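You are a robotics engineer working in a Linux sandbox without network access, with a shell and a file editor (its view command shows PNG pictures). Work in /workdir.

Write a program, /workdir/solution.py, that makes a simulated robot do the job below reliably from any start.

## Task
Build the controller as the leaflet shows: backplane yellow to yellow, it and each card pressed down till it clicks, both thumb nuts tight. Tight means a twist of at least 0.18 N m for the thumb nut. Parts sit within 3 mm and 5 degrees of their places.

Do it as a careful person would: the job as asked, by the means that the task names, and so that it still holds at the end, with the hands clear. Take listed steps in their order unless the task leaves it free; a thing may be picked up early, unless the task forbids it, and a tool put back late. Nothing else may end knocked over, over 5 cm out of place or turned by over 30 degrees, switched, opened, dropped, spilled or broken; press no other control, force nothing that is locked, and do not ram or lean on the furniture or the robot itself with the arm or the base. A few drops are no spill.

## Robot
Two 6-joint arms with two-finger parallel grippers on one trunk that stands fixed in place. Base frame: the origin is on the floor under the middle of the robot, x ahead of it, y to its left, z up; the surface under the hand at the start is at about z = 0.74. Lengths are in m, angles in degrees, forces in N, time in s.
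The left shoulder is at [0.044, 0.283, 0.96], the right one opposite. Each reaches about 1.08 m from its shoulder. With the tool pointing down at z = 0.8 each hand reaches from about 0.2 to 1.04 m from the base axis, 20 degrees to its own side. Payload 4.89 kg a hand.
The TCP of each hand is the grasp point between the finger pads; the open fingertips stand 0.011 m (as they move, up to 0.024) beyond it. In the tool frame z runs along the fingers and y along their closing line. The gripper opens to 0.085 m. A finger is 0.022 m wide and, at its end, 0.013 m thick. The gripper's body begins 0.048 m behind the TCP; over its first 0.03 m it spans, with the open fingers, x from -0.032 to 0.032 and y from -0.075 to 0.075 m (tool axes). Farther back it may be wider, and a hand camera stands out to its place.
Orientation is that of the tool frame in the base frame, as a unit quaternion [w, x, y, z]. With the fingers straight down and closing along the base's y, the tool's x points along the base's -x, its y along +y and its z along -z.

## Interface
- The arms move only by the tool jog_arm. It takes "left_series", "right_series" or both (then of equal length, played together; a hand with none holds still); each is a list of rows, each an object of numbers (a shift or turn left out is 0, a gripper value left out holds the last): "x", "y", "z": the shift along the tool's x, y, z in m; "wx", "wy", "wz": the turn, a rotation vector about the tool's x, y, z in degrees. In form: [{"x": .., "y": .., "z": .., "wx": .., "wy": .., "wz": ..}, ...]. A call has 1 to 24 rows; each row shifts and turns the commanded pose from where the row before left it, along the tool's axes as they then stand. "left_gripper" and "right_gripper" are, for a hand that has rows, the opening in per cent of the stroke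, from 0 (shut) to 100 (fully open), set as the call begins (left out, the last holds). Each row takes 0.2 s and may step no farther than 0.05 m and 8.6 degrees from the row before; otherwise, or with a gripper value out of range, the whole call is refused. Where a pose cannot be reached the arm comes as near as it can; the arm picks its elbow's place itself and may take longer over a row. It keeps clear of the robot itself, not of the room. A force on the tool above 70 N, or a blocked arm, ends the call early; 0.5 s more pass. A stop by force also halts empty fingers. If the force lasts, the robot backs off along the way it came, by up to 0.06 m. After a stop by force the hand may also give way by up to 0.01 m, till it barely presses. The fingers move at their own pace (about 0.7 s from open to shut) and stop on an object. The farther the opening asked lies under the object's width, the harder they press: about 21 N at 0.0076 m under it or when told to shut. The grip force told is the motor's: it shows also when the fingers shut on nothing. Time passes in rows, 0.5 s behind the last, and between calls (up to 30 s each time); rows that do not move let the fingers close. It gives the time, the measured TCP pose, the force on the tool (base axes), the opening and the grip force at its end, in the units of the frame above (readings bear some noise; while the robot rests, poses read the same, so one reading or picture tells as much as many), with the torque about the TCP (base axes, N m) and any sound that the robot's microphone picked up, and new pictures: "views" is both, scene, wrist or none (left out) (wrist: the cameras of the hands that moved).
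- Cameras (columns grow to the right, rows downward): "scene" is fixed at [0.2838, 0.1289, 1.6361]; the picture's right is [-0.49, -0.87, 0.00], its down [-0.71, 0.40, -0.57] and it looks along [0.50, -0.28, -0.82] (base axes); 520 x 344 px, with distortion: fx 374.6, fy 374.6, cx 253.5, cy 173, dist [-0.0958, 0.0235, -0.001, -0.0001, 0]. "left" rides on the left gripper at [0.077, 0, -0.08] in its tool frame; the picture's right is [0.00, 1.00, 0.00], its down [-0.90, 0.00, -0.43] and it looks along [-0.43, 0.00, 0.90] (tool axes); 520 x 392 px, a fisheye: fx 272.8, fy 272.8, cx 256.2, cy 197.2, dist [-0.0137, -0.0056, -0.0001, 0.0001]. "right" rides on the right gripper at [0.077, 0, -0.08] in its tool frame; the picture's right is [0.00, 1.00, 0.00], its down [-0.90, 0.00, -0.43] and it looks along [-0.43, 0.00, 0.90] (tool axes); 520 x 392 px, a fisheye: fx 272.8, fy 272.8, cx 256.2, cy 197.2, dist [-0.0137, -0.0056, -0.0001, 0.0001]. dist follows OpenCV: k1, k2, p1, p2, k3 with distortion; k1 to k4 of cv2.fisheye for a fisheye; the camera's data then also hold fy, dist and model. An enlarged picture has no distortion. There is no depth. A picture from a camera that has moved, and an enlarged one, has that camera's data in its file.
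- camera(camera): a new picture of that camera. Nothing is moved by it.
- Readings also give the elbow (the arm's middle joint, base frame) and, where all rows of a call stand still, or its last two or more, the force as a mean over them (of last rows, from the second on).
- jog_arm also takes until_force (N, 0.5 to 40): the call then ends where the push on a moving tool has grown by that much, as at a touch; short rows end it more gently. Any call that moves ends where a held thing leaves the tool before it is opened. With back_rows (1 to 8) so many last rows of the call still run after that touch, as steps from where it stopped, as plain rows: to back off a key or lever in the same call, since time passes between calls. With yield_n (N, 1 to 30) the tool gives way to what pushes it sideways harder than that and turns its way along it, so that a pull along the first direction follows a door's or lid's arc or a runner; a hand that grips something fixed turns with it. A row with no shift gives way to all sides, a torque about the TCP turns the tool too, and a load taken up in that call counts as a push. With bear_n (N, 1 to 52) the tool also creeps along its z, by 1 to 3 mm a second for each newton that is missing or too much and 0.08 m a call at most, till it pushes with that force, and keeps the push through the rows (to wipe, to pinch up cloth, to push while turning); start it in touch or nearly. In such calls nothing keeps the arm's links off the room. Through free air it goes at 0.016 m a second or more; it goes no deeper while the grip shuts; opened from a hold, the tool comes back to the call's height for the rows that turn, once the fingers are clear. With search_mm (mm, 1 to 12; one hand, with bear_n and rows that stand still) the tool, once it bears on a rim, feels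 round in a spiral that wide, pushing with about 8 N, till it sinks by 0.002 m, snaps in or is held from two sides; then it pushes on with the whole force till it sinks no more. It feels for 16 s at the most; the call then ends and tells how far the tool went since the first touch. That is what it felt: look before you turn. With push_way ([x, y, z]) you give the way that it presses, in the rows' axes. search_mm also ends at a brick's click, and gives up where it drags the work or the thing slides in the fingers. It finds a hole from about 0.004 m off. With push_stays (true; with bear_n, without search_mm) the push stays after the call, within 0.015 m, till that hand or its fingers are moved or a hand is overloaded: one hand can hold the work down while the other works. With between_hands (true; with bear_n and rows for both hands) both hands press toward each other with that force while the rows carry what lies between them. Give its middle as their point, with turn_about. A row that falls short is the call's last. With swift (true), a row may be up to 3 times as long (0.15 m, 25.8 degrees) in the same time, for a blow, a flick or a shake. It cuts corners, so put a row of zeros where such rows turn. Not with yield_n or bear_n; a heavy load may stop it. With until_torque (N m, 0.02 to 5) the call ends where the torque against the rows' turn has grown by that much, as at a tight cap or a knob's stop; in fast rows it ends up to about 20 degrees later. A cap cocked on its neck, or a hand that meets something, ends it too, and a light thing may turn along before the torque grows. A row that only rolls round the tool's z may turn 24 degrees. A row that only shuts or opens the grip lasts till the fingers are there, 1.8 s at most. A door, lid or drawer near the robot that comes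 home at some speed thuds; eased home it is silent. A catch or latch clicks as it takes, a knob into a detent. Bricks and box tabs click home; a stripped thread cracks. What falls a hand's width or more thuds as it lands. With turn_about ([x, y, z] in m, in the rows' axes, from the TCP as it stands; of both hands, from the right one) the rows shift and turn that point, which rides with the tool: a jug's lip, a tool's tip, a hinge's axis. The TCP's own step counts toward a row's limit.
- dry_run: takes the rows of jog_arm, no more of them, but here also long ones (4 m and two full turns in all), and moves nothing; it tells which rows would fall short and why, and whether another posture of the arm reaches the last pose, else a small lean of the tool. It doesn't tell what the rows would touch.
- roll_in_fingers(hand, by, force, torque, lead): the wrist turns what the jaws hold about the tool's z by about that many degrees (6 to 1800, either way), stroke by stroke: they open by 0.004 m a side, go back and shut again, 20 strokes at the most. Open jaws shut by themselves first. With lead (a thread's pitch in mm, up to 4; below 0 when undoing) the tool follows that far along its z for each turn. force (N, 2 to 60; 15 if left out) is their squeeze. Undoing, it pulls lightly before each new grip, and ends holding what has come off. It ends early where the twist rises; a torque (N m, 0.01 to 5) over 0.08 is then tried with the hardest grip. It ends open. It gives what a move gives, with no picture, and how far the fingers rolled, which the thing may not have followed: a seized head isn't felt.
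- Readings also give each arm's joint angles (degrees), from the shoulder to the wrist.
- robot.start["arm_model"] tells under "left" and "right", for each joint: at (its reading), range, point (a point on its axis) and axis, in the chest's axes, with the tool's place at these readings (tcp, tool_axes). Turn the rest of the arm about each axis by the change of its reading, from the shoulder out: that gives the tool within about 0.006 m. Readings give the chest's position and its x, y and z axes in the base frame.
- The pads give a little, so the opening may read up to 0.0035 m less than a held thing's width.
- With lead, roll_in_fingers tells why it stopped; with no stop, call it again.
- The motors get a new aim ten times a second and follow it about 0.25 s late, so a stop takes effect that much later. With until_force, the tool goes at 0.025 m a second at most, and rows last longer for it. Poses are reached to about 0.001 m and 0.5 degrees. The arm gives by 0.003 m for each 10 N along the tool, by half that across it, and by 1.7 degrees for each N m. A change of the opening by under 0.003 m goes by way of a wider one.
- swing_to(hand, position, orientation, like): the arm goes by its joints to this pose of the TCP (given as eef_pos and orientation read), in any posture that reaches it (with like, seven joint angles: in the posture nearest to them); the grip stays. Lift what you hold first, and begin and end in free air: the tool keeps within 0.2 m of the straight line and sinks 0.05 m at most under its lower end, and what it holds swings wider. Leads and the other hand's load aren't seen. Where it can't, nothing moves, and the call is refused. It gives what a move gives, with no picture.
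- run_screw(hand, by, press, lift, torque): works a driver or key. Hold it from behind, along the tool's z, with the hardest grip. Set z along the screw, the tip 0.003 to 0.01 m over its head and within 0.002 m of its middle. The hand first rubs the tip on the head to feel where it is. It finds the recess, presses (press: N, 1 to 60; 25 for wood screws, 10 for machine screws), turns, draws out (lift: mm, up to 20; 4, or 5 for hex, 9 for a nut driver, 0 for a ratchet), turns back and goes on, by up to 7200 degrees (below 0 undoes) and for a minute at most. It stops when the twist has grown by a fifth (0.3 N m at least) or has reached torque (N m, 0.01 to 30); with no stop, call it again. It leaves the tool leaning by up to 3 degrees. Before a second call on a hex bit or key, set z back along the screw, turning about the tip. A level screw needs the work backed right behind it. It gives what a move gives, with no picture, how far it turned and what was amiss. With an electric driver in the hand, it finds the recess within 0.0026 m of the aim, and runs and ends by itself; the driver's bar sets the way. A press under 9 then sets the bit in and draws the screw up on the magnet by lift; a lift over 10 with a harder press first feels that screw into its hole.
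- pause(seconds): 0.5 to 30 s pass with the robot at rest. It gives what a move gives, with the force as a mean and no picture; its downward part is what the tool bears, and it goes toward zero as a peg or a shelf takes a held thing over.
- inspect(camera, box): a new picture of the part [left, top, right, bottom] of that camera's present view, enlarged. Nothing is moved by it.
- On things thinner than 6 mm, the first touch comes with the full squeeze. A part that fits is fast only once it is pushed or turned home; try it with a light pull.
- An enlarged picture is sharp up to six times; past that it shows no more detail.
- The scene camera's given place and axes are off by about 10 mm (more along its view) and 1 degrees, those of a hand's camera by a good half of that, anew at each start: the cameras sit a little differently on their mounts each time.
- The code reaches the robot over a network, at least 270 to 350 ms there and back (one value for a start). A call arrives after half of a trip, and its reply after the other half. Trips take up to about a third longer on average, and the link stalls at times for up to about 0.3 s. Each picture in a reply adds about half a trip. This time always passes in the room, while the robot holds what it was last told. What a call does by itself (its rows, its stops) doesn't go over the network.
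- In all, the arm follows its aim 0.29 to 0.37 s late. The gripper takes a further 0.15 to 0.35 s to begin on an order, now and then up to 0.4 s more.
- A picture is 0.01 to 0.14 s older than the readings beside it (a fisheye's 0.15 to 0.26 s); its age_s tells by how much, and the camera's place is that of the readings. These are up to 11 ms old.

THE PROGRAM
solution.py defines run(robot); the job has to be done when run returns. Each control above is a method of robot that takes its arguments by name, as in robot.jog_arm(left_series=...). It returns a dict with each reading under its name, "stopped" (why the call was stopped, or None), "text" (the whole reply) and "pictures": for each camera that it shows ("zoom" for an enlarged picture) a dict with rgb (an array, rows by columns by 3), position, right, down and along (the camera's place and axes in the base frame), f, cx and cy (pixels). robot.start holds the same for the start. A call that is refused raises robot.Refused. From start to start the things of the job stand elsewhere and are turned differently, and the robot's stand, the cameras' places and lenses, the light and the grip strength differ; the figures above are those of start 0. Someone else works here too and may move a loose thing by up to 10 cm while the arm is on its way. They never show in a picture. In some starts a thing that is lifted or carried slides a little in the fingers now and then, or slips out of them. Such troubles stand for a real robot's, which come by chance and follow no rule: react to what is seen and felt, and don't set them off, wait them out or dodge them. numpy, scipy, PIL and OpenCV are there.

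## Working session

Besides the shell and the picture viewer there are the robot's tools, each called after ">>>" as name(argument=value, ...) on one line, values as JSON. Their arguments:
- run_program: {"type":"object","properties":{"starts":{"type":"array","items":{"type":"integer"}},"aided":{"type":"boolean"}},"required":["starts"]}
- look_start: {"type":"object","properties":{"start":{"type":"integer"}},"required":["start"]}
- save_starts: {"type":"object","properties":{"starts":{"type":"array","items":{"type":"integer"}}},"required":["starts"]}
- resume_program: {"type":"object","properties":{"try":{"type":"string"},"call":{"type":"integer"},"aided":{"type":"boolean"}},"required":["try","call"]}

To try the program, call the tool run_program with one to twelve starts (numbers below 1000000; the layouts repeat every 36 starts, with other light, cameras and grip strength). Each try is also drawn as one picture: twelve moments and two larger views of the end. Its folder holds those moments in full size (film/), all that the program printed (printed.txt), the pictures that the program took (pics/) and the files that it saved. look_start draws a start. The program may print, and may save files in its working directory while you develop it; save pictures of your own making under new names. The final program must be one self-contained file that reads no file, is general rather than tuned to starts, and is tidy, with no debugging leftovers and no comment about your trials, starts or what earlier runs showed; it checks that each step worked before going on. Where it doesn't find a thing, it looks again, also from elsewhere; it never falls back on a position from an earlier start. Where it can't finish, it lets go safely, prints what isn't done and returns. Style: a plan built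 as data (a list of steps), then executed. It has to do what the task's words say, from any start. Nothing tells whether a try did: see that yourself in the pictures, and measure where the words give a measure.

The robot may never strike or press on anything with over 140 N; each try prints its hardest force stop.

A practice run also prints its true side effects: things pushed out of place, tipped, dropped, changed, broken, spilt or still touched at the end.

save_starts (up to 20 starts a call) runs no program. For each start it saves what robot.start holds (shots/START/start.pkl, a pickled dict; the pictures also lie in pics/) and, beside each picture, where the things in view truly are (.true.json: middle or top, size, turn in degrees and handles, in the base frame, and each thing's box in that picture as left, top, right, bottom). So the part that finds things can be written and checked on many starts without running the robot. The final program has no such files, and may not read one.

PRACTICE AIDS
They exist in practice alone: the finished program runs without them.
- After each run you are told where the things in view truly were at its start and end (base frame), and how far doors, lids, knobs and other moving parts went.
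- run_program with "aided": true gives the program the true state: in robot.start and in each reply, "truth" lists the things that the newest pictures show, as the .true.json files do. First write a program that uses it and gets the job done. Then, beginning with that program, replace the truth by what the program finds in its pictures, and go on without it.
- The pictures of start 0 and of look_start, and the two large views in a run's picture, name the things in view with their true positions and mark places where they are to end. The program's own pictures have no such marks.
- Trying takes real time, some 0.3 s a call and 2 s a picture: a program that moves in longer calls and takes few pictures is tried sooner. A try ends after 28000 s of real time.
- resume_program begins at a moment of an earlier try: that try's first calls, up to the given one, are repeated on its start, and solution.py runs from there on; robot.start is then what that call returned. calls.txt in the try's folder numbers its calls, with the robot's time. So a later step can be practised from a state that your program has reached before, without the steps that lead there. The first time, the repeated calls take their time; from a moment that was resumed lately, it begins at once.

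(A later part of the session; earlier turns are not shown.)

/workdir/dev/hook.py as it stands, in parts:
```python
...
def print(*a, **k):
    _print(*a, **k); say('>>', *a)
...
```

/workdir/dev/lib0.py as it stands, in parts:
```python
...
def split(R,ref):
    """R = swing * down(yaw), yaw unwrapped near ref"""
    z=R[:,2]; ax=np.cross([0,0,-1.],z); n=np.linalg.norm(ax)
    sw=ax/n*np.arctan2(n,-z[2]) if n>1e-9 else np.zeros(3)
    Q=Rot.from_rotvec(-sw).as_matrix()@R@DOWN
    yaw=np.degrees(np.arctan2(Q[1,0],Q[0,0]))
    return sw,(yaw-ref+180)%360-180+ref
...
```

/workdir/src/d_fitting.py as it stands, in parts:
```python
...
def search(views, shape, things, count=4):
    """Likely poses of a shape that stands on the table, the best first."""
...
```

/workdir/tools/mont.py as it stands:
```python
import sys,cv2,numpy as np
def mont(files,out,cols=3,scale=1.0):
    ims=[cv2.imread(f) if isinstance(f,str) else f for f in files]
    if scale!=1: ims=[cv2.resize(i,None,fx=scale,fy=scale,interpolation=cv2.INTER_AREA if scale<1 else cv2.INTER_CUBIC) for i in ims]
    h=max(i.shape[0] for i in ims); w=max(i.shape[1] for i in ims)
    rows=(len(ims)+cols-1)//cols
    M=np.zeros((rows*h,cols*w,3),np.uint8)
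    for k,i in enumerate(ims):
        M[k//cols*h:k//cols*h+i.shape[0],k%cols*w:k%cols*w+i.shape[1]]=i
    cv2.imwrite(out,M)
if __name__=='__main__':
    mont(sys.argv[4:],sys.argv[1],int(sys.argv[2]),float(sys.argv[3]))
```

```bash
cd /workdir && grep -A32 "== install fan" runs/032_start189/log.txt | cut -c1-200 | head -70; echo; grep -A70 "== install thumb nut" runs/032_start190/log.txt | cut -c1-200 | head -120
```

```text
[278 648s v35] == install fan cassette right lean 10 w 12 from [ 960. -555.  745.] yaw -90 tilt 0 to [ 831. -364.  748.] yaw -84 tilt 0 (0s)
[281 652s v36]   fit cassette stand  [-0.1  0.1  0.   0.   0.  -0.1] sup 0.92 col 0.39 err [  0.4  25.  -32.5] yaw -0.2 tilt 0
[284 658s v37]   fit fan cassette  [0.1 0.  0.2 0.3 0.1 0. ] sup 0.97 col 1.00 err [ 0.1 -0.2 -0.1] yaw -0.1 tilt 0
[287 666s v37]   grip 0 Ft [ 0.1 -0.  -0.4] M [ 2.  -2.  -0.4] w 11.9
[290 672s v38]   fit cage  [-0.4  0.9  0.   0.   0.  -0.1] sup 0.88 col 0.96 err [1.  0.8 0.3] yaw 0.4 tilt 0
[293 680s v39]   fit cage  [ 0.4 -1.   0.1  0.  -0.1  0. ] sup 0.83 col 0.00 err [0.1 0.4 0.3] yaw 0.4 tilt 0
[293 680s v39]   fit fan cassette HELD [-0.3 -0.6 -0.3 -0.   0.1 -0.1] sup 0.87 col 1.00 err [-0.8  0.4  0.2] yaw 0.3 tilt 0
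[297 691s v39]   down at 18.0
[298 692s v39]   grip 16 Ft [-0.4  0.2  0.2] M [2.3 0.2 1.6] w 16.0
[303 703s v39]   touch 5.8 short F [-0.7 -0.4  0. ]
[309 714s v39]   ease True Ft [ 1.  -0.4 -7.7] M [-4.4  3.5 -1. ] w 0.0
[310 715s v39]   down at -6.0
[311 717s v39] >> Trouble: the fan cassette is not in its seat.
[322 733s v44]     ranked [(1.22, 0), (0.91, 11), (0.88, 3), (0.87, 11), (0.85, 1)] 11s
[322 733s v44]     ranked [(1.22, 0), (1.22, 0), (1.22, 0), (1.22, 0), (1.22, 0)] 22s
[322 733s v44]   guesses fan cassette at [ 830.7 -364.2  790. ]: ['[ 832. -365.  749.] yaw -84 tilt 0', '[ 842. -333.  857.] yaw 24 tilt 111', '[ 852. -327.  834.] yaw -12 tilt 109'] 52s
[332 779s v49]     ranked [(1.1, 0), (1.1, 0), (1.09, 0), (1.09, 0), (1.09, 0)] 7s
[332 779s v49]   confirm fan cassette True [ 833. -364.  748.] yaw 96 tilt 0 holder None err [ 1.2  0.7 -0.7] yaw 0.4 tilt 0 7s
[332 779s v49] == install fan cassette right lean 0 w 47 from [ 833. -364.  748.] yaw 96 tilt 0 to [ 831. -364.  748.] yaw -84 tilt 0 (0s) rescue
[338 801s v50]   grip 0 Ft [0.8 0.2 0.3] M [-2.1  0.8 -3. ] w 47.9
[343 814s v51]   fit cage  [ 1.4 -0.6  0.  -0.  -0.1 -0. ] sup 0.87 col 0.00 err [ 0.1 -1.2  0.3] yaw 0.4 tilt 0
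[346 826s v52]   fit cage  [-0.4  0.4  0.   0.  -0.  -0.1] sup 0.91 col 0.00 err [ 0.4 -0.9  0.3] yaw 0.3 tilt 0
[346 826s v52]   fit fan cassette HELD [ 1.   0.2 -0.3  0.1 -0.9 -0. ] sup 0.88 col 1.00 err [ 0.8 -1.1  0.3] yaw -0.6 tilt 0
[349 835s v52]   down at 18.0
[350 837s v52]   grip 56 Ft [-0.1  0.3 -0.7] M [-0.8 -2.1 -0. ] w 56.0
[355 847s v52]   touch 6.2 short F [-0.1 -0.7  0.3]
[361 858s v52]   ease False Ft [ 0.4 -2.4 -8.3] M [ 3.3 -2.7  1. ] w 0.0
[361 858s v52]   down at -0.4
[362 860s v52]   pressed fan cassette latched 7
[362 860s v52] == install retaining bar right lean 0 w 18 from [ 876. -606.  740.] yaw 160 tilt 0 to [ 822. -288.  842.] yaw 96 tilt 0 (0s)
[365 865s v53]   fit retaining bar  [ 0.7 -0.2 -0.  -0.   0.   0.2] sup 0.98 col 1.00 err [ 0.6  0.5 -0.2] yaw 0.2 tilt 0
[369 875s v54]   fit retaining bar  [-0.2  0.5  0.  -0.   0.  -0.1] sup 0.93 col 1.00 err [ 0.6 -0.1 -0.1] yaw 0.1 tilt 0
[372 883s v54]   grip 0 Ft [ 0.3 -0.2 -1.7] M [ 3.9 16.7 -2. ] w 18.1
[377 893s v55]   fit cage  [-0.3 -0.5  0.  -0.   0.   0. ] sup 0.88 col 0.90 err [-0.1 -0.6  0.3] yaw 0.4 tilt 0
[377 893s v55]   fit retaining bar HELD [-0.2 -0.  -0.1  0.   0.3  0.2] sup 0.86 col 0.01 err [ 0.4 -0.1 -0.5] yaw -0.5 tilt 0
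[380 904s v55]   touch 6.6 short F [-0.3 -1.   0.3]
[386 915s v55]   ease True Ft [-0.2 -0.6 -6.6] M [  2.1 -18.9  -5. ] w 18.1
[387 916s v55]   touch 6.5 short F [-0.5  0.   1.5]
[393 927s v55]   ease False Ft [-0.2 -1.9 -9.2] M [10.3 -1.9 -1.9] w 18.1
[393 927s v55]   down at 0.3
[394 929s v55]   grip 28 Ft [0.3 0.7 0.6] M [0.8 2.1 0. ] w 28.0
[395 931s v55] == install thumb nut right lean 0 w 27 from [733.  39. 740.] yaw -0 tilt 0 to [ 808. -164.  858.] yaw -4 tilt 0 (0s)
[398 937s v56]   fit thumb nut  [ 2.4  0.8  0.  -0.  -0.  -0. ] sup 0.82 col 0.96 err [ 1.8  0.2 -0.2] yaw 47.0 tilt 0
[402 947s v57]   fit thumb nut  [-0.7 -0.2  0.   0.  -0.   0. ] sup 0.91 col 0.89 err [ 1.2  0.  -0.2] yaw 47.0 tilt 0
[405 955s v57]   grip 0 Ft [ 0.5  1.  -0.4] M [-1.6  1.5 -1. ] w 26.9
[410 964s v58]   fit cage  [-0.1  0.8  0.  -0.  -0.  -0.1] sup 0.80 col 0.95 err [ 0.6 -0.4  0.3] yaw 0.2 tilt 0
[410 964s v58]   fit thumb nut HELD [ 0.3  0.1  0.4 -0.  -0.   0. ] sup 0.75 col 0.90 err [ 1.5 -0.3  0.1] yaw 46.4 tilt 0
[412 970s v58]   touch 5.2 short F [ 0.5  0.4 -0.7]
[418 980s v58]   ease True Ft [ 0.9  0.6 -6.1] M [ 7.2  7.3 -1. ] w 26.9
[419 982s v58]   touch 5.2 short F [1.2 0.4 0.8]
[424 991s v58]   ease False Ft [ 1.4  0.4 -8.1] M [-0.7  6.  -7. ] w 26.9

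[474 1126s v66] == install thumb nut left lean 0 w 27 from [876. 330. 740.] yaw 120 tilt 0 to [775. -71. 858.] yaw 94 tilt 0 (0s)
[478 1136s v67]   fit thumb nut  [-1.7 -0.2 -0.   0.  -0.   0. ] sup 0.72 col 0.89 err [-0.3 -0.3 -0.2] yaw 54.0 tilt 0
[482 1145s v68]   fit thumb nut  [ 1.1 -0.5 -0.   0.  -0.   0. ] sup 0.93 col 0.92 err [-0.4  0.9 -0.2] yaw 54.0 tilt 0
[485 1153s v68]   grip 0 Ft [-0.4  0.2  0.1] M [-3. -0.  1.] w 26.9
[489 1162s v69]   fit cage  [-0.1  0.3  0.  -0.   0.  -0.1] sup 0.79 col 0.95 err [-0.  -0.4  0.3] yaw -0.1 tilt 0
[489 1162s v69]   fit thumb nut HELD [ 0.3  0.3 -0.1 -0.  -0.  -0. ] sup 0.65 col 0.89 err [-0.4  1.4  3.6] yaw 54.0 tilt 1
[491 1168s v69]   touch 8.7 short F [0.9 0.7 0. ]
[497 1178s v69]   ease False Ft [ 0.8 -0.2 -8.3] M [-2.3  2.2  8. ] w 26.4
[497 1178s v69]   down at 2.1
[499 1184s v69]   caught Ft [2.4 0.7 5.2] M [-14.   2.  -4.] w 26.4
[501 1251s v69]    ! fingers rolled: 970.0
[502 1316s v69]    ! fingers rolled: 900.0
[503 1338s v69]    ! fingers rolled: 0.0 stopped: the twist at the wrist rose to the torque asked for
[504 1339s v69]   grip 40 Ft [0.  0.  0.2] M [ 1.  2. -2.] w 39.1
[505 1341s v69] == install thumb nut right lean 0 w 27 from [731. 170. 740.] yaw -0 tilt 0 to [ 792. -318.  858.] yaw -26 tilt 0 (0s)
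[509 1354s v70]   fit thumb nut  [ 0.3  2.2  0.   0.   0.  -0. ] sup 0.65 col 0.89 err [-1.6  1.3 -0.2] yaw 70.0 tilt 0
[513 1364s v71]   fit thumb nut  [ 0.4 -1.5  0.   0.  -0.  -0. ] sup 0.90 col 0.87 err [-1.1 -0.2 -0.2] yaw 70.0 tilt 0
[516 1372s v71]   grip 0 Ft [ 0.1  0.7 -4.7] M [-2.6  1.2  2. ] w 27.0
[521 1383s v72]   fit cage  [-1.3 -0.2  0.  -0.  -0.   0.4] sup 0.68 col 0.00 err [0.7 0.9 0.3] yaw 0.4 tilt 0
[521 1383s v72]   fit thumb nut HELD [ 0.  -0.1  0.1  0.   0.  -0. ] sup 0.33 col 0.89 err [-2.7  2.6  1.6] yaw 70.9 tilt 0
[523 1388s v72]   touch 6.5 short F [-0.1 -0.5  0.6]
[528 1397s v72]   ease False Ft [ 1.3  0.1 -8.3] M [-3.7  3.4  4. ] w 27.0
[528 1397s v72]   down at -0.2
[534 1410s v73]   fit cage  [ 0.7 -0.8  0.  -0.  -0.   0.1] sup 0.73 col 0.00 err [-0.   0.1  0.3] yaw 0.5 tilt 0
[534 1410s v73]   fit thumb nut HELD [ 1.2  0.4 -6.  -0.  -0.  -0. ] sup 0.38 col 0.82 err [-2.1 -0.7 -6.1] yaw 70.4 tilt 0
[536 1417s v73]   touch -0.4 short F [-0.9 -3.4 -0.5]
[542 1428s v73]   ease False Ft [ 4.2  0.5 -9.8] M [-0.2  8.1 -0. ] w 27.0
[542 1428s v73]   down at -5.9
[545 1431s v74]   fit cage  [-0.6  0.5  0.  -0.  -0.   0.2] sup 0.70 col 0.00 err [-0.6  0.8  0.3] yaw 0.7 tilt 0
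[545 1431s v74]   fit thumb nut HELD [-0.8 -0.3 -0.1 -0.  -0.   0. ] sup 0.47 col 0.83 err [-1.3 -0.4 -6.3] yaw 72.5 tilt 0
[547 1437s v74]   touch -0.7 short F [ 0.5 -0.6 -0.2]
[553 1448s v74]   ease False Ft [ 2.8 -2.6 -8.2] M [1.6 6.9 3. ] w 27.0
[553 1448s v74]   down at -7.0
[556 1452s v75]   fit cage  [ 1.4  1.7  0.  -0.  -0.   0.2] sup 0.73 col 0.00 err [ 0.2 -0.5  0.3] yaw 0.8 tilt 0
[556 1452s v75]   fit thumb nut HELD [-0.1 -0.1  0.  -0.  -0.   0. ] sup 0.50 col 0.82 err [-0.7  0.1 -6.2] yaw 72.7 tilt 0
[559 1459s v75]   down at -6.0
[562 1462s v76]   fit cage  [-0.7 -0.5  0.   0.   0.  -0.3] sup 0.68 col 0.00 err [-0.4  0.2  0.3] yaw 0.5 tilt 0
[562 1462s v76]   fit thumb nut HELD [ 0.  0. -0. -0. -0.  0.] sup 0.42 col 0.83 err [-0.4 -0.1 -6.2] yaw 72.8 tilt 0
[564 1468s v76]   down at -6.0
[567 1472s v77]   fit cage  [-0.5 -1.8 -0.   0.   0.   0.4] sup 0.76 col 0.00 err [-2.2  0.5  0.2] yaw 0.9 tilt 0
[567 1472s v77]   fit thumb nut HELD [-0.1 -0.   0.  -0.  -0.   0. ] sup 0.47 col 0.83 err [-0.7  0.6 -6.2] yaw 72.5 tilt 0
[569 1478s v77]   touch -2.0 short F [-1.2 -2.3 -1.6]
[575 1489s v77]   ease True Ft [ 0.6 -0.5 -6.5] M [2.4 4.8 2. ] w 27.0
[575 1489s v77]   down at -11.1
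[578 1492s v78]   fit cage  [ 0.7  1.3  0.  -0.  -0.  -0.2] sup 0.76 col 0.00 err [ 0.2 -1.   0.3] yaw 0.7 tilt 0
[578 1492s v78]   fit thumb nut HELD [ 0.  0. -0. -0. -0.  0.] sup 0.48 col 0.83 err [-0.6 -2.  -7.2] yaw 72.9 tilt 0
[580 1498s v78]   down at -6.1
[583 1502s v79]   fit cage  [-0.9 -0.3 -0.  -0.   0.  -0.1] sup 0.74 col 0.00 err [-0.2 -0.2  0.2] yaw 0.6 tilt 0
[583 1502s v79]   fit thumb nut HELD [-0.1 -0.   0.  -0.  -0.   0. ] sup 0.46 col 0.82 err [-1.8  0.3 -7.2] yaw 72.7 tilt 0
[585 1508s v79]   down at -6.0
[588 1511s v80]   fit cage  [-0.4  0.4  0.  -0.  -0.  -0.1] sup 0.72 col 0.00 err [0.2 0.3 0.3] yaw 0.6 tilt 0
[588 1511s v80]   fit thumb nut HELD [-0.1  0.  -0.  -0.  -0.   0. ] sup 0.52 col 0.81 err [-1.2  0.3 -7.2] yaw 72.6 tilt 0
[590 1518s v80]   down at -6.1
[591 1519s v80] >> Trouble: the thumb nut doesn't go in.
[591 1519s v80] == lay thumb nut right lean 0 w 27 from [ 793. -314.  866.] yaw -25 tilt 0 to [ 786. -408.  740.] yaw 0 tilt 0 (1s) rescue
[596 1532s v80]   grip 40 Ft [-0.2  0.3  0.6] M [ 0.3 -0.9 -0. ] w 40.5
[597 1534s v80] == install thumb nut right lean 0 w 27 from [ 786. -408.  740.] yaw -0 tilt 0 to [ 794. -316.  858.] yaw -5 tilt 0 (0s)
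[600 1540s v81]   fit thumb nut  [ 0.9  1.1  0.  -0.   0.  -0. ] sup 0.72 col 0.97 err [-0.2  1.1 -0.2] yaw 73.0 tilt 0
[604 1550s v82]   fit thumb nut  [ 0.1 -1.   0.   0.  -0.   0. ] sup 0.90 col 0.90 err [-0.1  0.1 -0.2] yaw 73.0 tilt 0
[607 1557s v82]   grip 0 Ft [ 0.2 -0.2  1. ] M [-2. -1. -1.] w 25.9
[610 1563s v82]    ! stopped in row 8 (right hand): the held thing left the tool; the commanded pose is now the measured one
[610 1563s v82] >> Trouble: the part slipped out of the fingers.
[611 1565s v82]   grip 40 Ft [-0.3  0.2  0.6] M [2.1 0.8 2. ] w 40.1
[622 1581s v87]     ranked [(1.05, 5), (1.0, 1), (1.0, 4), (0.99, 2), (0.96, 5)] 9s
[622 1581s v87]     ranked [(1.03, 5), (1.03, 5), (1.03, 5), (1.01, 4), (1.0, 4)] 4s
[622 1581s v87]   guesses thumb nut at [ 812.4 -336.6  790. ]: ['[ 815. -383.  738.] yaw 56 tilt 5'] 38s
[632 1626s v92]     ranked [(1.04, 4), (1.02, 4), (1.02, 4), (1.02, 4), (0.79, 176)] 2s
[632 1626s v92]   confirm thumb nut True [ 814. -384.  740.] yaw 71 tilt 0 holder None err [-1.   0.6 -0.2] yaw -32.6 tilt 0 2s
[632 1626s v92] == install thumb nut right lean 0 w 27 from [ 814. -384.  740.] yaw 71 tilt 0 to [ 793. -316.  858.] yaw -5 tilt 0 (0s)
[634 1632s v93]   fit thumb nut  [-0.5 -0.2 -0.   0.   0.   0. ] sup 0.77 col 0.89 err [-1.   0.  -0.2] yaw -32.6 tilt 0
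[638 1642s v94]   fit thumb nut  [-1.3  0.2  0.   0.   0.  -0. ] sup 0.81 col 0.94 err [-1.6 -1.1 -0.2] yaw -32.6 tilt 0
[641 1649s v94]   grip 0 Ft [ 0.5  0.3 -0.1] M [ 0.3  0.9 -3. ] w 27.0
[643 1654s v94]    ! stopped in row 4 (right hand): the held thing left the tool; the commanded pose is now the measured one
[643 1654s v94] >> Trouble: the part slipped out of the fingers.
[644 1655s v94]   grip 40 Ft [-0.6 -0.2  0.2] M [ 1.3  0.6 -2. ] w 40.0
[655 1673s v99]     ranked [(1.04, 88), (1.04, 87), (1.04, 87), (1.04, 87), (1.01, 87)] 10s
[655 1673s v99]     ranked [(1.05, 88), (1.04, 88), (1.04, 88), (1.03, 88), (0.9, 90)] 5s
[655 1673s v99]   guesses thumb nut at [ 812.6 -386.8  790. ]: ['[ 783. -333.  753.] yaw 16 tilt 88'] 36s
[665 1718s v104]     ranked [(0.96, 87), (0.95, 86), (0.94, 86), (0.94, 86), (0.78, 86)] 2s
[665 1718s v104]   confirm thumb nut True [ 783. -333.  752.] yaw 14 tilt 87 holder None err [ 0.   0.2 -1.7] yaw 2.0 tilt 90 2s
[665 1718s v104] == lay thumb nut right lean 47 w 27 from [ 783. -333.  752.] yaw 14 tilt 87 to [ 786. -408.  740.] yaw 120 tilt 0 (1s) rescue
[672 1740s v105]   grip 0 Ft [ 0.2 -0.6  0.9] M [ 2.2 -0.2  2.3] w 26.5
[677 1754s v105]   touch 7.3 short F [1.3 0.3 0.8]
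[678 1756s v105]   grip 34 Ft [0.  0.6 0.4] M [ 1.3 -0.   1.5] w 34.4
[679 1758s v105] == install thumb nut right lean 0 w 27 from [ 786. -408.  740.] yaw 120 tilt 0 to [ 793. -317.  858.] yaw 114 tilt 0 (1s)
[682 1764s v106]   fit thumb nut  [ 0.3 -0.1 -0.   0.  -0.  -0. ] sup 0.70 col 0.97 err [ 0.   0.5 -0.2] yaw 13.0 tilt 0
[686 1774s v107]   fit thumb nut  [-0.6  0.2  0.  -0.   0.   0. ] sup 0.87 col 0.90 err [ 0.2 -0.1 -0.2] yaw 13.0 tilt 0
[689 1782s v107]   grip 0 Ft [-0.4 -0.1  0.1] M [-1.  0. -2.] w 26.1
[694 1790s v108]   fit cage  [-0.1  0.6  0.   0.  -0.   0.1] sup 0.81 col 0.00 err [-0.3  0.1  0.3] yaw 0.6 tilt 0
[694 1790s v108]   fit thumb nut HELD [ 0.   0.2  0.2 -0.  -0.   0. ] sup 0.93 col 0.91 err [-0.4  0.3 -1. ] yaw 13.4 tilt 0
[696 1796s v108]   touch 5.1 short F [-0.1 -0.7 -2.7]
[702 1806s v108]   ease True Ft [-1.8 -1.  -6.6] M [-1.   0.1 -0. ] w 26.1
[703 1808s v108]   touch 5.1 short F [0.3 0.3 1.8]
[709 1818s v108]   ease True Ft [-0.7  2.7 -7.6] M [-3.4  6.4 -2. ] w 26.1
[710 1820s v108]   touch 5.1 short F [0.  0.8 1.2]
[716 1830s v108]   ease False Ft [ 2.  -0.2 -8.6] M [-2.9  1.3  1. ] w 26.1
[716 1830s v108]   down at -1.3
[718 1836s v108]   caught Ft [-1.  -3.1  5.2] M [ 1.4 -4.9 -3. ] w 26.1
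[720 1902s v108]    ! fingers rolled: 970.0
[721 1966s v108]    ! fingers rolled: 900.0
[722 1989s v108]    ! fingers rolled: 8.0 stopped: the twist at the wrist rose to the torque asked for
[723 1990s v108]   grip 40 Ft [0.3 0.7 0. ] M [-1.2  1.9 -2. ] w 39.0
[725 1995s v108] >> The controller is built.
```

```bash
cd /workdir && cat dev/see.py; export OMP_NUM_THREADS=1; python3 dev/see.py a 5 0.7 0 032_start188:75,76,77,78,79 032_start184:55,56,57,58,59 032_start189:45,46,47,48,49; ls start0/pics
```

```text
exec(open('/workdir/dev/off.py').read())
# see.py out cols scale overlay run:n,n,n ...   (overlay 2: state of the NEXT view, i.e. after the fit)
ims=[]
for a in sys.argv[5:]:
    run,ns=a.split(':')
    for n in ns.split(','):
        b,v=getview(run,int(n));im=draw(v,b.things if sys.argv[4]=='1' else [],b.things,float(sys.argv[3]))
        cv2.putText(im,f'{run} v{n}',(4,14),0,.45,(0,255,255));ims.append(im)
mont(ims,f'/workdir/v/{sys.argv[1]}.png',int(sys.argv[2]))
000_left.json
000_left.png
000_right.json
000_right.png
000_scene.json
000_scene.png
```

View /workdir/v/a.png

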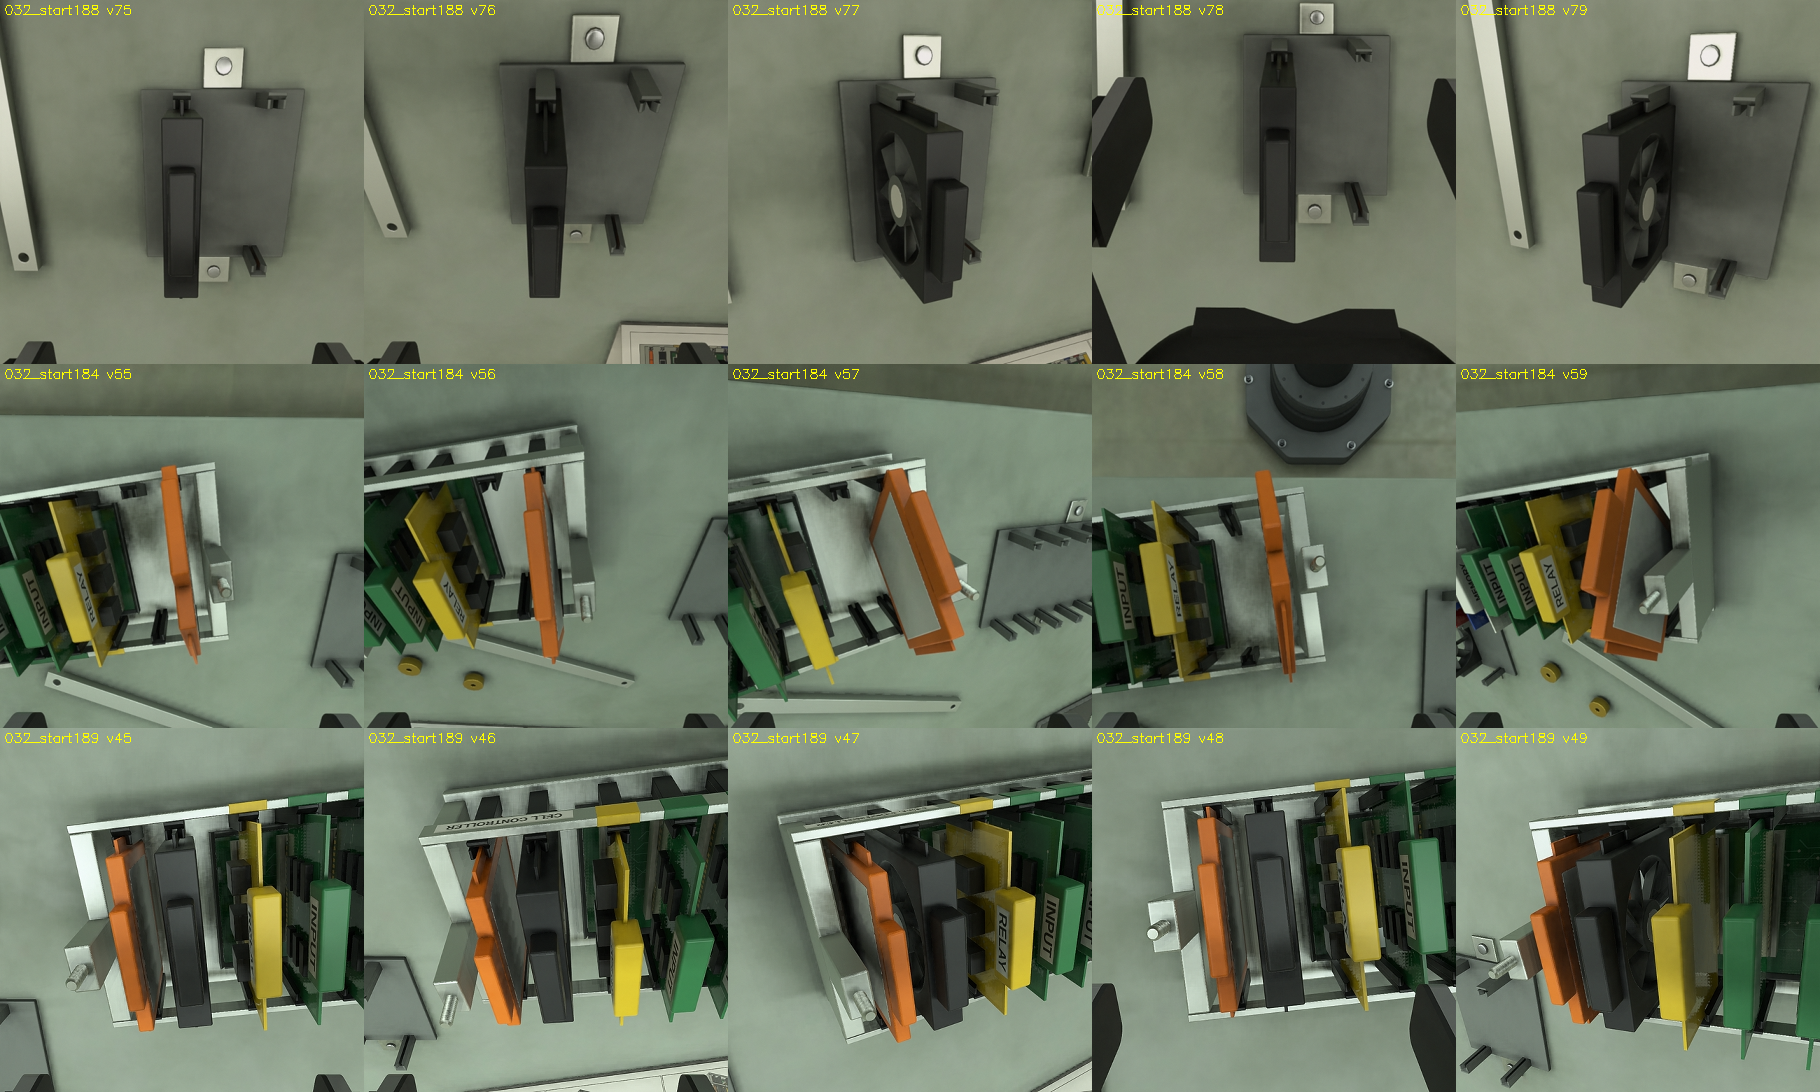

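```bash
cd /workdir && cat dev/slides.py dev/held.py dev/held_var.py dev/held_sum.py; cat dev/off.py; grep -h "HELD" runs/0{28,29,30,32}*/log.txt | awk '$NF>=2' | cut -c1-170 | head -60
```

```text
import sys,glob,re
import numpy as np
np.set_printoptions(suppress=True,precision=1)
n=0
for f in sorted(glob.glob('/workdir/runs/0[2-9][0-9]_*/log.txt')):
    r=f.split('/')[-2]
    if r[:3] not in sys.argv[1].split(','): continue
    for l in open(f):
        m=re.search(r'v(\d+)\]\s+fit (.*?) HELD \[(.*?)\] sup (\S+) col \S+ err \[(.*?)\] yaw (\S+) tilt (\d+)',l)
        if m:
            n+=1;j=np.array(m.group(3).split(),float);e=np.array(m.group(5).split(),float)
            if np.linalg.norm(j[:3])>3 or np.linalg.norm(j[3:])>2.5 or np.linalg.norm(e)>3.3: print(r[-3:],'v'+m.group(1),m.group(2)[:9],'jump',j,'sup',m.group(4),'err',e,'tilt',m.group(7))
print(n)
"""held.py i n : offline in-hand fit variants on first tries of insertions"""
exec(open('/workdir/dev/off.py').read())
import re
def cases(prefixes):
    for f in sorted(glob.glob('/workdir/runs/0[2-9][0-9]_*/log.txt')):
        r=f.split('/')[-2];first=False;resc=False
        if r[:3] not in prefixes: continue
        for l in open(f):
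            if '== install' in l: first='rescue' not in l
            if '== park' in l: first=False
            m=re.search(r'v(\d+)\]\s+fit (.*?) HELD',l)
            if m and first: first=False;yield r,int(m.group(1))
def err_of(v,t):
    c=apply(t.place,t.shape.middle);C=[np.array(x['centre'])*1000 for x in v.truth if t.name.split()[0] in x['name'] and 'rack' not in x['name']]
    return c-min(C,key=lambda p:norm(p-c)) if C else np.full(3,np.nan)
def variants(v,part,things):
    P=part.pose.copy();out={'prior':P}
    for name,f in VAR.items(): part.pose=P;f(v,part,things);out[name]=part.pose
    return out
exec(open('/workdir/dev/held_var.py').read())
if __name__=='__main__':
    R=[]
    for r,n in list(cases(('029','030')))[int(sys.argv[1])::int(sys.argv[2])]:
        b,v=getview(r,n);part=next(t for t in b.things if isinstance(t.holder,Arm))
        match(v,b.cage,b.things,(5,5,0,0,0,5/3),(2,2,.05,.05,.05,.4));ec=err_of(v,b.cage)-offset(v.arm.T,v.tool)[:3];Rm=b.cage.pose[:3,:3];res={}
        P=part.pose.copy()
        for k,part.pose in variants(v,part,b.things).items():
            res[k]=np.r_[err_of(v,part)@Rm,untwist(inv(P)@part.pose)[3:]]
        R.append((r,n,part.name,ec@Rm,res,180-tilt_of(v.tool)))
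    pickle.dump(R,open(f'/workdir/dev/held{sys.argv[1]}.pkl','wb'))
def slide(v,part,things,doubt,bonus=.06,S=(0,6)):
    down=-v.tool[2,:3]*(1,0,1);down/=norm(down);P=part.pose;trials=[]
    for s in S:
        part.pose=pose(*down*s)@P
        fit([v],{part:doubt},things,(8,6,4,3,2,2));trials.append((support([v],part,things)+bonus*(s==0),part.pose))
    part.pose=max(trials,key=lambda t:t[0])[1]
VAR={'old':lambda *a:match(*a,(5,0,7,0,6,0),(2,.3,2,.25,1.5,.25)),
 'm':lambda *a:match(*a,(2,0,7,0,0,0),(1,.3,1,.25,.05,.25)),
 'a':lambda *a:slide(*a,(1,.3,1,.2,.05,.2)),'b':lambda *a:slide(*a,(2,.3,.4,.2,.05,.2)),'c':lambda *a:slide(*a,(.5,.3,.5,.2,.05,.2)),'d':lambda *a:slide(*a,(2,.3,2,.2,.05,.2))}
import pickle,numpy as np,sys
np.set_printoptions(suppress=True,precision=1,linewidth=200)
R=sum((pickle.load(open(f'/workdir/dev/held{i}.pkl','rb')) for i in (0,1)),[])
for kind in ('card','filter','fan','backplane','bar','nut'):
    S=[r for r in R if kind in r[2] and not np.isnan(r[3]).any() and not np.isnan(r[4]['prior']).any()]
    print(kind,len(S),'cage rms',np.sqrt(np.mean([r[3][:2]**2 for r in S],0)).round(2))
    for k in S[0][4]:
        M=np.array([np.r_[r[4][k][:2]-r[3][:2],r[4][k][2:]] for r in S]);A=np.abs(M)
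        print(f'   {k:6} rms',np.sqrt((M**2).mean(0)).round(2).tolist(),'max',A.max(0).round(1).tolist(),'mean z',M[:,2].mean().round(2))
if len(sys.argv)>1:
    for r in R:
        if max(abs(r[4][k][2]) for k in ('prior',sys.argv[1]))>2.8 or np.abs(r[4][sys.argv[1]][:2]-r[3][:2]).max()>2.4: print(r[0][-3:],r[1],r[2][:8],'lean',round(r[5]),'cage',r[3][:2],*[f'{k} {r[4][k][:3]}' for k in ('prior',sys.argv[1])])
"""offline helpers: exec this"""
import pickle,sys,glob,json,time
for f in sorted(glob.glob('/workdir/src/[a-y]*.py')): exec(compile(open(f).read(),f,'exec'))
np.set_printoptions(suppress=True,precision=2,linewidth=170)
sys.path.insert(0,'/workdir/tools')
from mont import mont
class FakeArm(Arm):
    width=85
    def __init__(s,side): s.side=side;s.mount=MOUNT.copy();s.T=pose(520,480 if side=='left' else -480,1050)@DOWN;s.width=85
def load(run):
    L=pickle.load(open(f'/workdir/runs/{run}/log.pkl','rb'));arms={s:FakeArm(s) for s in SIDES};V=[]
    for l in L:
        if l['kind']!='pic':continue
        a=arms[l['side']];p=l['pic'];a.T=l['T'].copy();a.width=l['width'];v=View(a,p);v.tag=l['tag'];v.raw=p['rgb'];V.append(v)
    return arms,V
def covered(things): return heights(things)>0
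def layout(n):
    T={}
    for f in glob.glob(f'/workdir/shots/{n%36}/pics/*.true.json'):
        for t in json.load(open(f))['things']:
            c=np.array(t['centre'])*1000;T[(t['name'],round(c[0]),round(c[1]))]=pose(c[0],c[1],round(t['foot_top_z'][0]*1000),t['yaw'])
    W={}
    for (k,_,_),p in T.items(): W.setdefault(k.replace(' plug-in card',''),[]).append(p)
    return W
def draw(view,shown,things,scale=1,gamma=1):
    im=cv2.resize(view.raw[:,:,::-1],None,fx=scale,fy=scale,interpolation=cv2.INTER_CUBIC).copy()
    if gamma!=1: im=(255*(im/255.)**gamma).astype('uint8')
    for t in shown:
        P=apply(view.frame_of(t),t.shape.pieces);P=(P[:,:1]+(P[:,1:]-P[:,:1])*np.linspace(0,1,3)[:,None]).reshape(-1,3)
        P=P[view.clear(P,things)]
        for u in (view.project(P)+.5)*scale-.5:
            if 0<=u[0]<im.shape[1]-1 and 0<=u[1]<im.shape[0]-1: im[int(u[1]+.5),int(u[0]+.5)]=(255,0,255)
    return im
def bench_of(n):
    """a Bench at the true poses of layout n"""
    W=layout(n);b=Bench();b.sought=[]
    b.cage.pose=W['card cage'][0]
    rack=Thing('card rack',RACK,pose(*(W['white'][0][:2,3]+W['blue'][0][:2,3])/2,740,-90));stand=Thing('stand',STAND,pose(*(W['fan cassette'][0][:2,3]+W['air filter'][0][:2,3])/2,740,-90))
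    for p in b.parts:
        p.pose=W[p.name.replace(' card','')].pop()
        if p.shape in (FAN,FILTER): p.hand_to(stand)
        elif 'card' in p.name: p.hand_to(rack);p.pose[1,3]=0
    b.things=[b.cage,rack,stand]+b.parts;b.rack=rack
    return b
def mapim(b,tag,extra=()):
    im=np.dstack([b.table*150]*3).astype('uint8')
    for w in b.wall:
        for bx in w.shape.boxes[::3]: im[covered([Thing('',Shape([bx]),pose())])]=(0,0,200)
    im[covered(extra)]=(255,160,0);im[covered(b.things)]=(0,200,0)
    im=im[::-1,::-1].copy();cv2.putText(im,str(tag),(4,220),0,.5,(0,255,255));return im
def restore(state):
    arms={s:FakeArm(s) for s in SIDES};b=Bench();b.sought=[];things=[]
    for s,(T,mount,tc,w) in state['arms'].items(): a=arms[s];a.T,a.mount,a.table_colour,a.width=T,mount,tc,w
    for name,shape,p,h,k in state['things']:
        t=b.cage if name=='cage' else b.parts[k] if k is not None else Thing(name,eval(shape));t.pose=p;things.append(t)
    for t,(_,_,_,h,_) in zip(things,state['things']): t.holder=None if h is None else arms[h] if isinstance(h,str) else things[h]
    b.things=things
    return b,arms,arms[state['side']]
def getview(run,n):
    d=pickle.load(open(f'/workdir/runs/{run}/view{n:03}.pkl','rb'));b,arms,arm=restore(d['state'])
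    v=View(arm,d['pic']);v.raw=d['pic']['rgb'];v.truth=d['truth'];v.call=d['call']
    return b,v
def getstate(run,n):
    d=pickle.load(open(f'/workdir/runs/{run}/state{n:03}.pkl','rb'));b,arms,arm=restore(d['state'])
    b.table=d['table'];b.wall=[Thing('wall',Shape([x for x in w if x[0,0]<1167],spacing=400),pose(z=TABLE)) for w in d['wall']]
    return b,arms
[80 236s v16]   fit red card HELD [-0.3  0.6  0.3  0.1  0.1  0. ] sup 0.84 col 0.87 err [-1.3 -0.7  0.1] yaw 0.1 tilt 2
[558 1506s v127]   fit thumb nut HELD [ 0.6  0.4 -2.9 -0.2  0.3  0. ] sup 0.91 col 0.99 err [-1.1  0.3  0.9] yaw -24.8 tilt 2
[583 1550s v128]   fit thumb nut HELD [ 0.1  0.1 -3.2 -0.2  0.3  0. ] sup 0.94 col 0.98 err [-1.1  0.1 -0.4] yaw -25.7 tilt 2
[762 1933s v174]   fit thumb nut HELD [-1.   0.4 -2.7 -0.  -0.1 -0. ] sup 0.94 col 0.99 err [-1.1  2.7  3.1] yaw -46.6 tilt 2
[792 1984s v176]   fit thumb nut HELD [-0.3  0.1 -2.3 -0.  -0.1 -0. ] sup 0.87 col 0.99 err [ 0.3 -0.4  2.5] yaw -54.9 tilt 2
[929 2328s v224]   fit thumb nut HELD [ 0.5  0.4  0.1 -0.3  0.4  0. ] sup 0.90 col 0.99 err [-0.6  2.5  1.9] yaw -21.5 tilt 3
[958 2378s v226]   fit thumb nut HELD [ 0.2  0.1 -0.5 -0.   0.1 -0. ] sup 0.94 col 0.99 err [ 1.  -2.6  2.3] yaw -24.2 tilt 2
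[976 2410s v227]   fit thumb nut HELD [ 0.3  0.2 -0.4  0.2 -0.3  0. ] sup 0.94 col 0.99 err [ 0.1 -0.7  2.4] yaw -24.4 tilt 2
[235 577s v34]   fit air filter HELD [ 0.2  0.3  0.3  0.3 -0.  -0.2] sup 0.87 col 0.84 err [-2.1  1.1  3.3] yaw -0.1 tilt 4
[245 596s v35]   fit air filter HELD [-0.2 -9.9 -2.6 -6.5  0.1  0.1] sup 0.86 col 0.82 err [ 0.5 -3.6  1.8] yaw 0.3 tilt 4
[254 613s v36]   fit air filter HELD [ 0.   0.8 -0.3  0.3 -0.1  0.1] sup 0.83 col 0.69 err [ 0.1 -1.6  0.4] yaw 0.2 tilt 3
[264 632s v37]   fit air filter HELD [-0.1  0.   0.1  0.1  0.1  0. ] sup 0.85 col 0.67 err [-0.8 -2.1 -0.2] yaw 0.1 tilt 2
[272 647s v38]   fit air filter HELD [ 0.2  0.2  0.   0.2 -0.1  0.1] sup 0.87 col 0.67 err [ 0.  -2.7 -0.3] yaw 0.3 tilt 2
[280 663s v39]   fit air filter HELD [-0.2  1.3 -0.1  1.   0.1 -0. ] sup 0.86 col 0.69 err [-1.1 -1.6  0.6] yaw 0.2 tilt 2
[440 1165s v61]   fit thumb nut HELD [-0.   0.1  1.3  2.5  1.4 -0. ] sup 0.94 col 0.98 err [ 0.7 -0.5  4.1] yaw 36.5 tilt 3
[458 1197s v62]   fit thumb nut HELD [-0.4  0.7  1.   2.1  1.2 -0. ] sup 0.94 col 0.98 err [-1.8  0.1  6.7] yaw 37.2 tilt 2
[476 1230s v63]   fit thumb nut HELD [-0.4  0.7  0.6  2.   1.1 -0. ] sup 0.94 col 0.98 err [-1.5 -0.2  7.4] yaw 38.1 tilt 2
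[250 732s v71]   fit blue card HELD [ 4.6  0.  -2.2  0.  -2.6  0. ] sup 0.93 col 0.98 err [ 0.8  0.4 -0.1] yaw 0.0 tilt 3
[483 1172s v97]   fit retaining bar HELD [ 3.  -0.  -0.3  0.  -3.5  0. ] sup 0.57 col 0.22 err [ -7.4 -53.5 -12.5] yaw 0.3 tilt 7
[135 463s v34]   fit red card HELD [ 0.  -4.3  2.8 -1.5  0.   0. ] sup 0.88 col 0.86 err [ 0.5  1.2 -0.4] yaw -0.0 tilt 2
[173 540s v38]   fit blue card HELD [-0.2 -0.1  0.  -0.1  0.   0. ] sup 0.78 col 0.85 err [ 0.6 -0.4 -0.1] yaw 0.1 tilt 2
[255 612s v45]   fit air filter HELD [-0.2 -3.8 -0.9 -1.9 -0.  -0.1] sup 0.53 col 0.97 err [-2.6 -0.5  0.8] yaw 0.1 tilt 2
[265 628s v46]   fit air filter HELD [-1.2  9.   4.   6.2  0.7 -0.1] sup 0.68 col 0.96 err [0.9 0.3 5.4] yaw 0.0 tilt 2
[274 643s v47]   fit air filter HELD [ 0.1 -6.  -3.3 -4.6  0.2 -0. ] sup 0.83 col 0.98 err [-0.5  0.1  1.3] yaw 0.0 tilt 4
[310 711s v52]   fit air filter HELD [ 0.1 -3.3  2.1 -1.4 -0.   0. ] sup 0.83 col 0.96 err [-0.2  0.6 -0.2] yaw 0.3 tilt 2
[112 309s v28]   fit red card HELD [-0.7 -0.9  0.1  0.3  0.3 -0. ] sup 0.88 col 0.86 err [ 0.2 -2.3 -0.1] yaw 0.1 tilt 2
[159 464s v49]   fit red card HELD [-0.2  1.9 -0.9  0.8  0.  -0.2] sup 0.86 col 0.75 err [ 0.5 -1.8 -0.1] yaw 0.3 tilt 2
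[352 926s v94]   fit green card HELD [-9.5 -0.   6.3 -0.   4.6  0. ] sup 0.79 col 0.60 err [-1.1  6.9  1.9] yaw 0.5 tilt 4
[368 1046s v89]   fit green card HELD [-3.8  0.1 -0.5  0.   2.7  0. ] sup 0.83 col 0.72 err [ 0.4 -2.9 -2. ] yaw -0.3 tilt 3
[220 575s v35]   fit white card HELD [-0.2  0.8 -0.1  0.3  0.2 -0.1] sup 0.68 col 0.25 err [-3.5  4.3  2.7] yaw -0.1 tilt 3
[229 592s v36]   fit white card HELD [-0.3  0.2 -0.   0.1  0.2  0.1] sup 0.80 col 0.17 err [-2.4  4.2  3.8] yaw 0.1 tilt 2
[344 825s v46]   fit yellow card HELD [-0.3 -0.4  0.1 -0.1  0.2 -0. ] sup 0.92 col 0.98 err [-3.3  5.1  1.9] yaw 0.0 tilt 2
[355 846s v47]   fit yellow card HELD [-0.1 -0.2  0.   0.   0.2 -0.1] sup 0.91 col 0.97 err [-3.2  4.6  1.8] yaw 0.0 tilt 3
[406 952s v52]   fit air filter HELD [-0.2  0.6 -0.3  0.3  0.1 -0. ] sup 0.90 col 0.87 err [ 4.5 -2.3 -0.6] yaw 0.0 tilt 2
[415 968s v53]   fit air filter HELD [-0.1  0.1 -0.   0.1  0.1  0. ] sup 0.89 col 0.81 err [ 4.1 -2.4 -2.3] yaw 0.0 tilt 2
[278 638s v39]   fit air filter HELD [ 0.1  0.4 -0.2  0.  -0.   0. ] sup 0.90 col 0.56 err [-3.9  2.1  0.5] yaw 0.7 tilt 2
[333 791s v49]   fit air filter HELD [-0.2 -0.7  0.3 -0.2  0.   0. ] sup 0.92 col 0.94 err [ 2.1 -0.6 -1. ] yaw -0.2 tilt 2
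[127 342s v26]   fit blue card HELD [-0.3 -0.8 -2.7 -0.1  0.1 -0.1] sup 0.82 col 0.99 err [-1.5  1.1 -4.2] yaw -0.4 tilt 2
[397 962s v61]   fit retaining bar HELD [ 0.3  0.3  0.2  0.  -0.4 -0.4] sup 0.88 col 0.30 err [-1.4 -1.3 -0.9] yaw 0.7 tilt 6
[434 1040s v65]   fit thumb nut HELD [ 0.1  0.3 -0.3  0.3 -0.1 -0. ] sup 0.93 col 0.98 err [-1.   0.1  3.5] yaw 88.2 tilt 3
[361 837s v49]   fit air filter HELD [-0.1 -3.8 -0.7 -2.3  0.   0. ] sup 0.85 col 0.82 err [ 0.7 -0.5 -1.7] yaw 0.3 tilt 3
[444 1002s v57]   fit retaining bar HELD [ 0.4 -0.   0.3  0.   0.6  0.1] sup 0.84 col 0.26 err [-0.6 -1.6  3.2] yaw 0.3 tilt 2
[320 777s v50]   fit air filter HELD [-0.2 -3.9  5.7 -3.6  0.1  0.1] sup 0.86 col 0.95 err [-0.1 -0.3 -0.7] yaw -0.1 tilt 3
[394 931s v58]   fit retaining bar HELD [ 1.8 -0.2 -3.1 -0.  -1.   0.1] sup 0.83 col 0.18 err [ 0.   0.6 -1.3] yaw -0.0 tilt 2
[131 342s v31]   fit blue card HELD [-0.1  3.9  0.4  3.2  0.1 -0. ] sup 0.85 col 0.85 err [-2.2 -0.4  0.9] yaw 0.5 tilt 4
[171 433s v26]   fit green card HELD [-0.1  0.5  0.2  0.   0.   0.1] sup 0.74 col 0.79 err [ 0.4 -0.6 -1. ] yaw -0.3 tilt 2
[197 538s v35]   fit white card HELD [ 0.4 -0.6 -0.3  0.  -0.2  0. ] sup 0.60 col 0.34 err [0.7 1.4 1.5] yaw 0.6 tilt 2
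[245 617s v41]   fit green card HELD [-0.2  0.2 -0.  -0.   0.1  0.1] sup 0.76 col 0.93 err [0.3 1.3 0.8] yaw 0.6 tilt 2
[313 766s v48]   fit air filter HELD [ 0.   0.6 -5.9 -0.  -0.  -0.1] sup 0.61 col 0.96 err [-1.3 -1.  -1.1] yaw -0.7 tilt 5
[321 782s v49]   fit air filter HELD [ 0.  0. -6. -0. -0. -0.] sup 0.78 col 0.95 err [-1.8 -0.3 -7.3] yaw -0.7 tilt 5
[528 1308s v93]   fit retaining bar HELD [ 0.8  0.1 -5.  -0.  -5.6  0.1] sup 0.70 col 0.20 err [-0.2  0.3  2.5] yaw -0.7 tilt 5
[231 569s v31]   fit yellow card HELD [ 0.1 -0.4 -0.1  0.  -0.  -0.1] sup 0.69 col 0.85 err [ 1.1 -4.   2.3] yaw 0.7 tilt 2
[356 887s v66]   fit air filter HELD [-0.1 -0.8 -0.1  0.   0.1 -0. ] sup 0.76 col 0.61 err [ 0.7 -1.3  2.7] yaw 0.5 tilt 3
[364 901s v67]   fit air filter HELD [ 0.   0.1 -0.   0.   0.  -0. ] sup 0.79 col 0.62 err [ 0.8 -1.2  2.7] yaw -0.3 tilt 3
```

```bash
cd /workdir && cat > dev/downs.py <<'E'
import sys,glob,re,collections
S=collections.defaultdict(list)
for f in sorted(glob.glob('/workdir/runs/0[2-9][0-9]_*/log.txt')):
    r=f.split('/')[-2]
    if r[:3] not in sys.argv[1].split(','): continue
    cur=None
    for l in open(f):
        m=re.search(r'v(\d+)\] == (\w+) (.*?) (left|right) lean (\d+) w (\d+)',l)
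        if m:
            cur=[] if m.group(2) in('install','park') else None
            if cur is not None: S[m.group(2),m.group(3).split()[-1],int(m.group(6))].append((r[-3:],m.group(1),m.group(5),cur))
        m=re.search(r'down at (\S+)',l)
        if m and cur is not None: cur.append(float(m.group(1)))
        if cur is not None and re.search(r'\]   grip [1-9]',l) and cur: cur=None
for k,v in sorted(S.items()):
    v=[x for x in v if x[3]]
    odd=[x for x in v if len(x[3])>1 or not (x[3][0]<(14 if k[1]=='card' else 19 if k[1] in('filter','cassette') else 3))]
    print(k,len(v),'odd',len(odd),*[f'{a}v{b}L{c}:{d}' for a,b,c,d in odd])
E
python3 dev/downs.py 029,030,032
```

```text
('install', 'backplane', 38) 36 odd 0
('install', 'bar', 18) 27 odd 4 t17v93L0:[4.5, 1.1] 162v44L5:[16.4, -6.0, -0.3] 183v55L0:[3.5] 187v40L15:[17.0, 15.6, 14.7, 15.0, -0.0]
('install', 'card', 12) 188 odd 10 t19v30L0:[28.4, 34.3, 13.0] t25v82L0:[29.3, 13.0] 146v31L15:[37.0, 37.4, 12.9] 146v42L30:[34.5, 35.7, 13.0] 154v57L25:[35.6, 36.6, 12.8] 169v26L0:[36.7, 13.0] 178v27L10:[34.4, 13.0] 187v24L20:[36.4, 13.0] 187v28L15:[37.9, 13.0] 188v42L0:[38.1, 13.0]
('install', 'card', 48) 7 odd 2 t29v91L39:[32.9, 13.1] t31v86L34:[36.7, 12.9]
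('install', 'cassette', 12) 27 odd 2 162v39L0:[50.4, 18.0] 184v62L0:[53.5, 18.0]
('install', 'cassette', 47) 1 odd 0
('install', 'filter', 8) 26 odd 9 t22v47L0:[47.6, 18.0] 146v47L5:[50.3, 48.0, 18.0] 154v62L5:[48.3, 18.0] 162v33L0:[50.1, 49.7, 17.9] 164v44L5:[48.0, 17.8] 174v43L5:[49.7, 49.0, 46.6, 15.0] 175v45L0:[42.7, 50.2, 18.0] 184v44L0:[48.9, 40.8] 188v62L0:[53.1, 18.0]
('install', 'filter', 47) 2 odd 0
('install', 'nut', 27) 52 odd 11 t17v97L0:[6.2, 5.5, 0.8] 164v59L0:[-6.0, 0.2] 169v61L0:[4.4, 2.7] 176v61L0:[-6.0, 1.2] 182v55L0:[-6.0, 0.4] 184v93L0:[-6.0, -0.9] 184v97L0:[-6.0, 0.1] 185v38L0:[-6.0, -6.0, -0.3] 186v38L0:[-6.0, -0.4] 189v58L0:[-6.0, 0.1] 190v69L0:[-0.2, -5.9, -7.0, -6.0, -6.0, -11.1, -6.1, -6.0, -6.1]
('park', 'card', 48) 3 odd 0
('park', 'filter', 8) 1 odd 1 t22v43L60:[35.1, 36.8, 18.0]
('park', 'filter', 47) 1 odd 0
```

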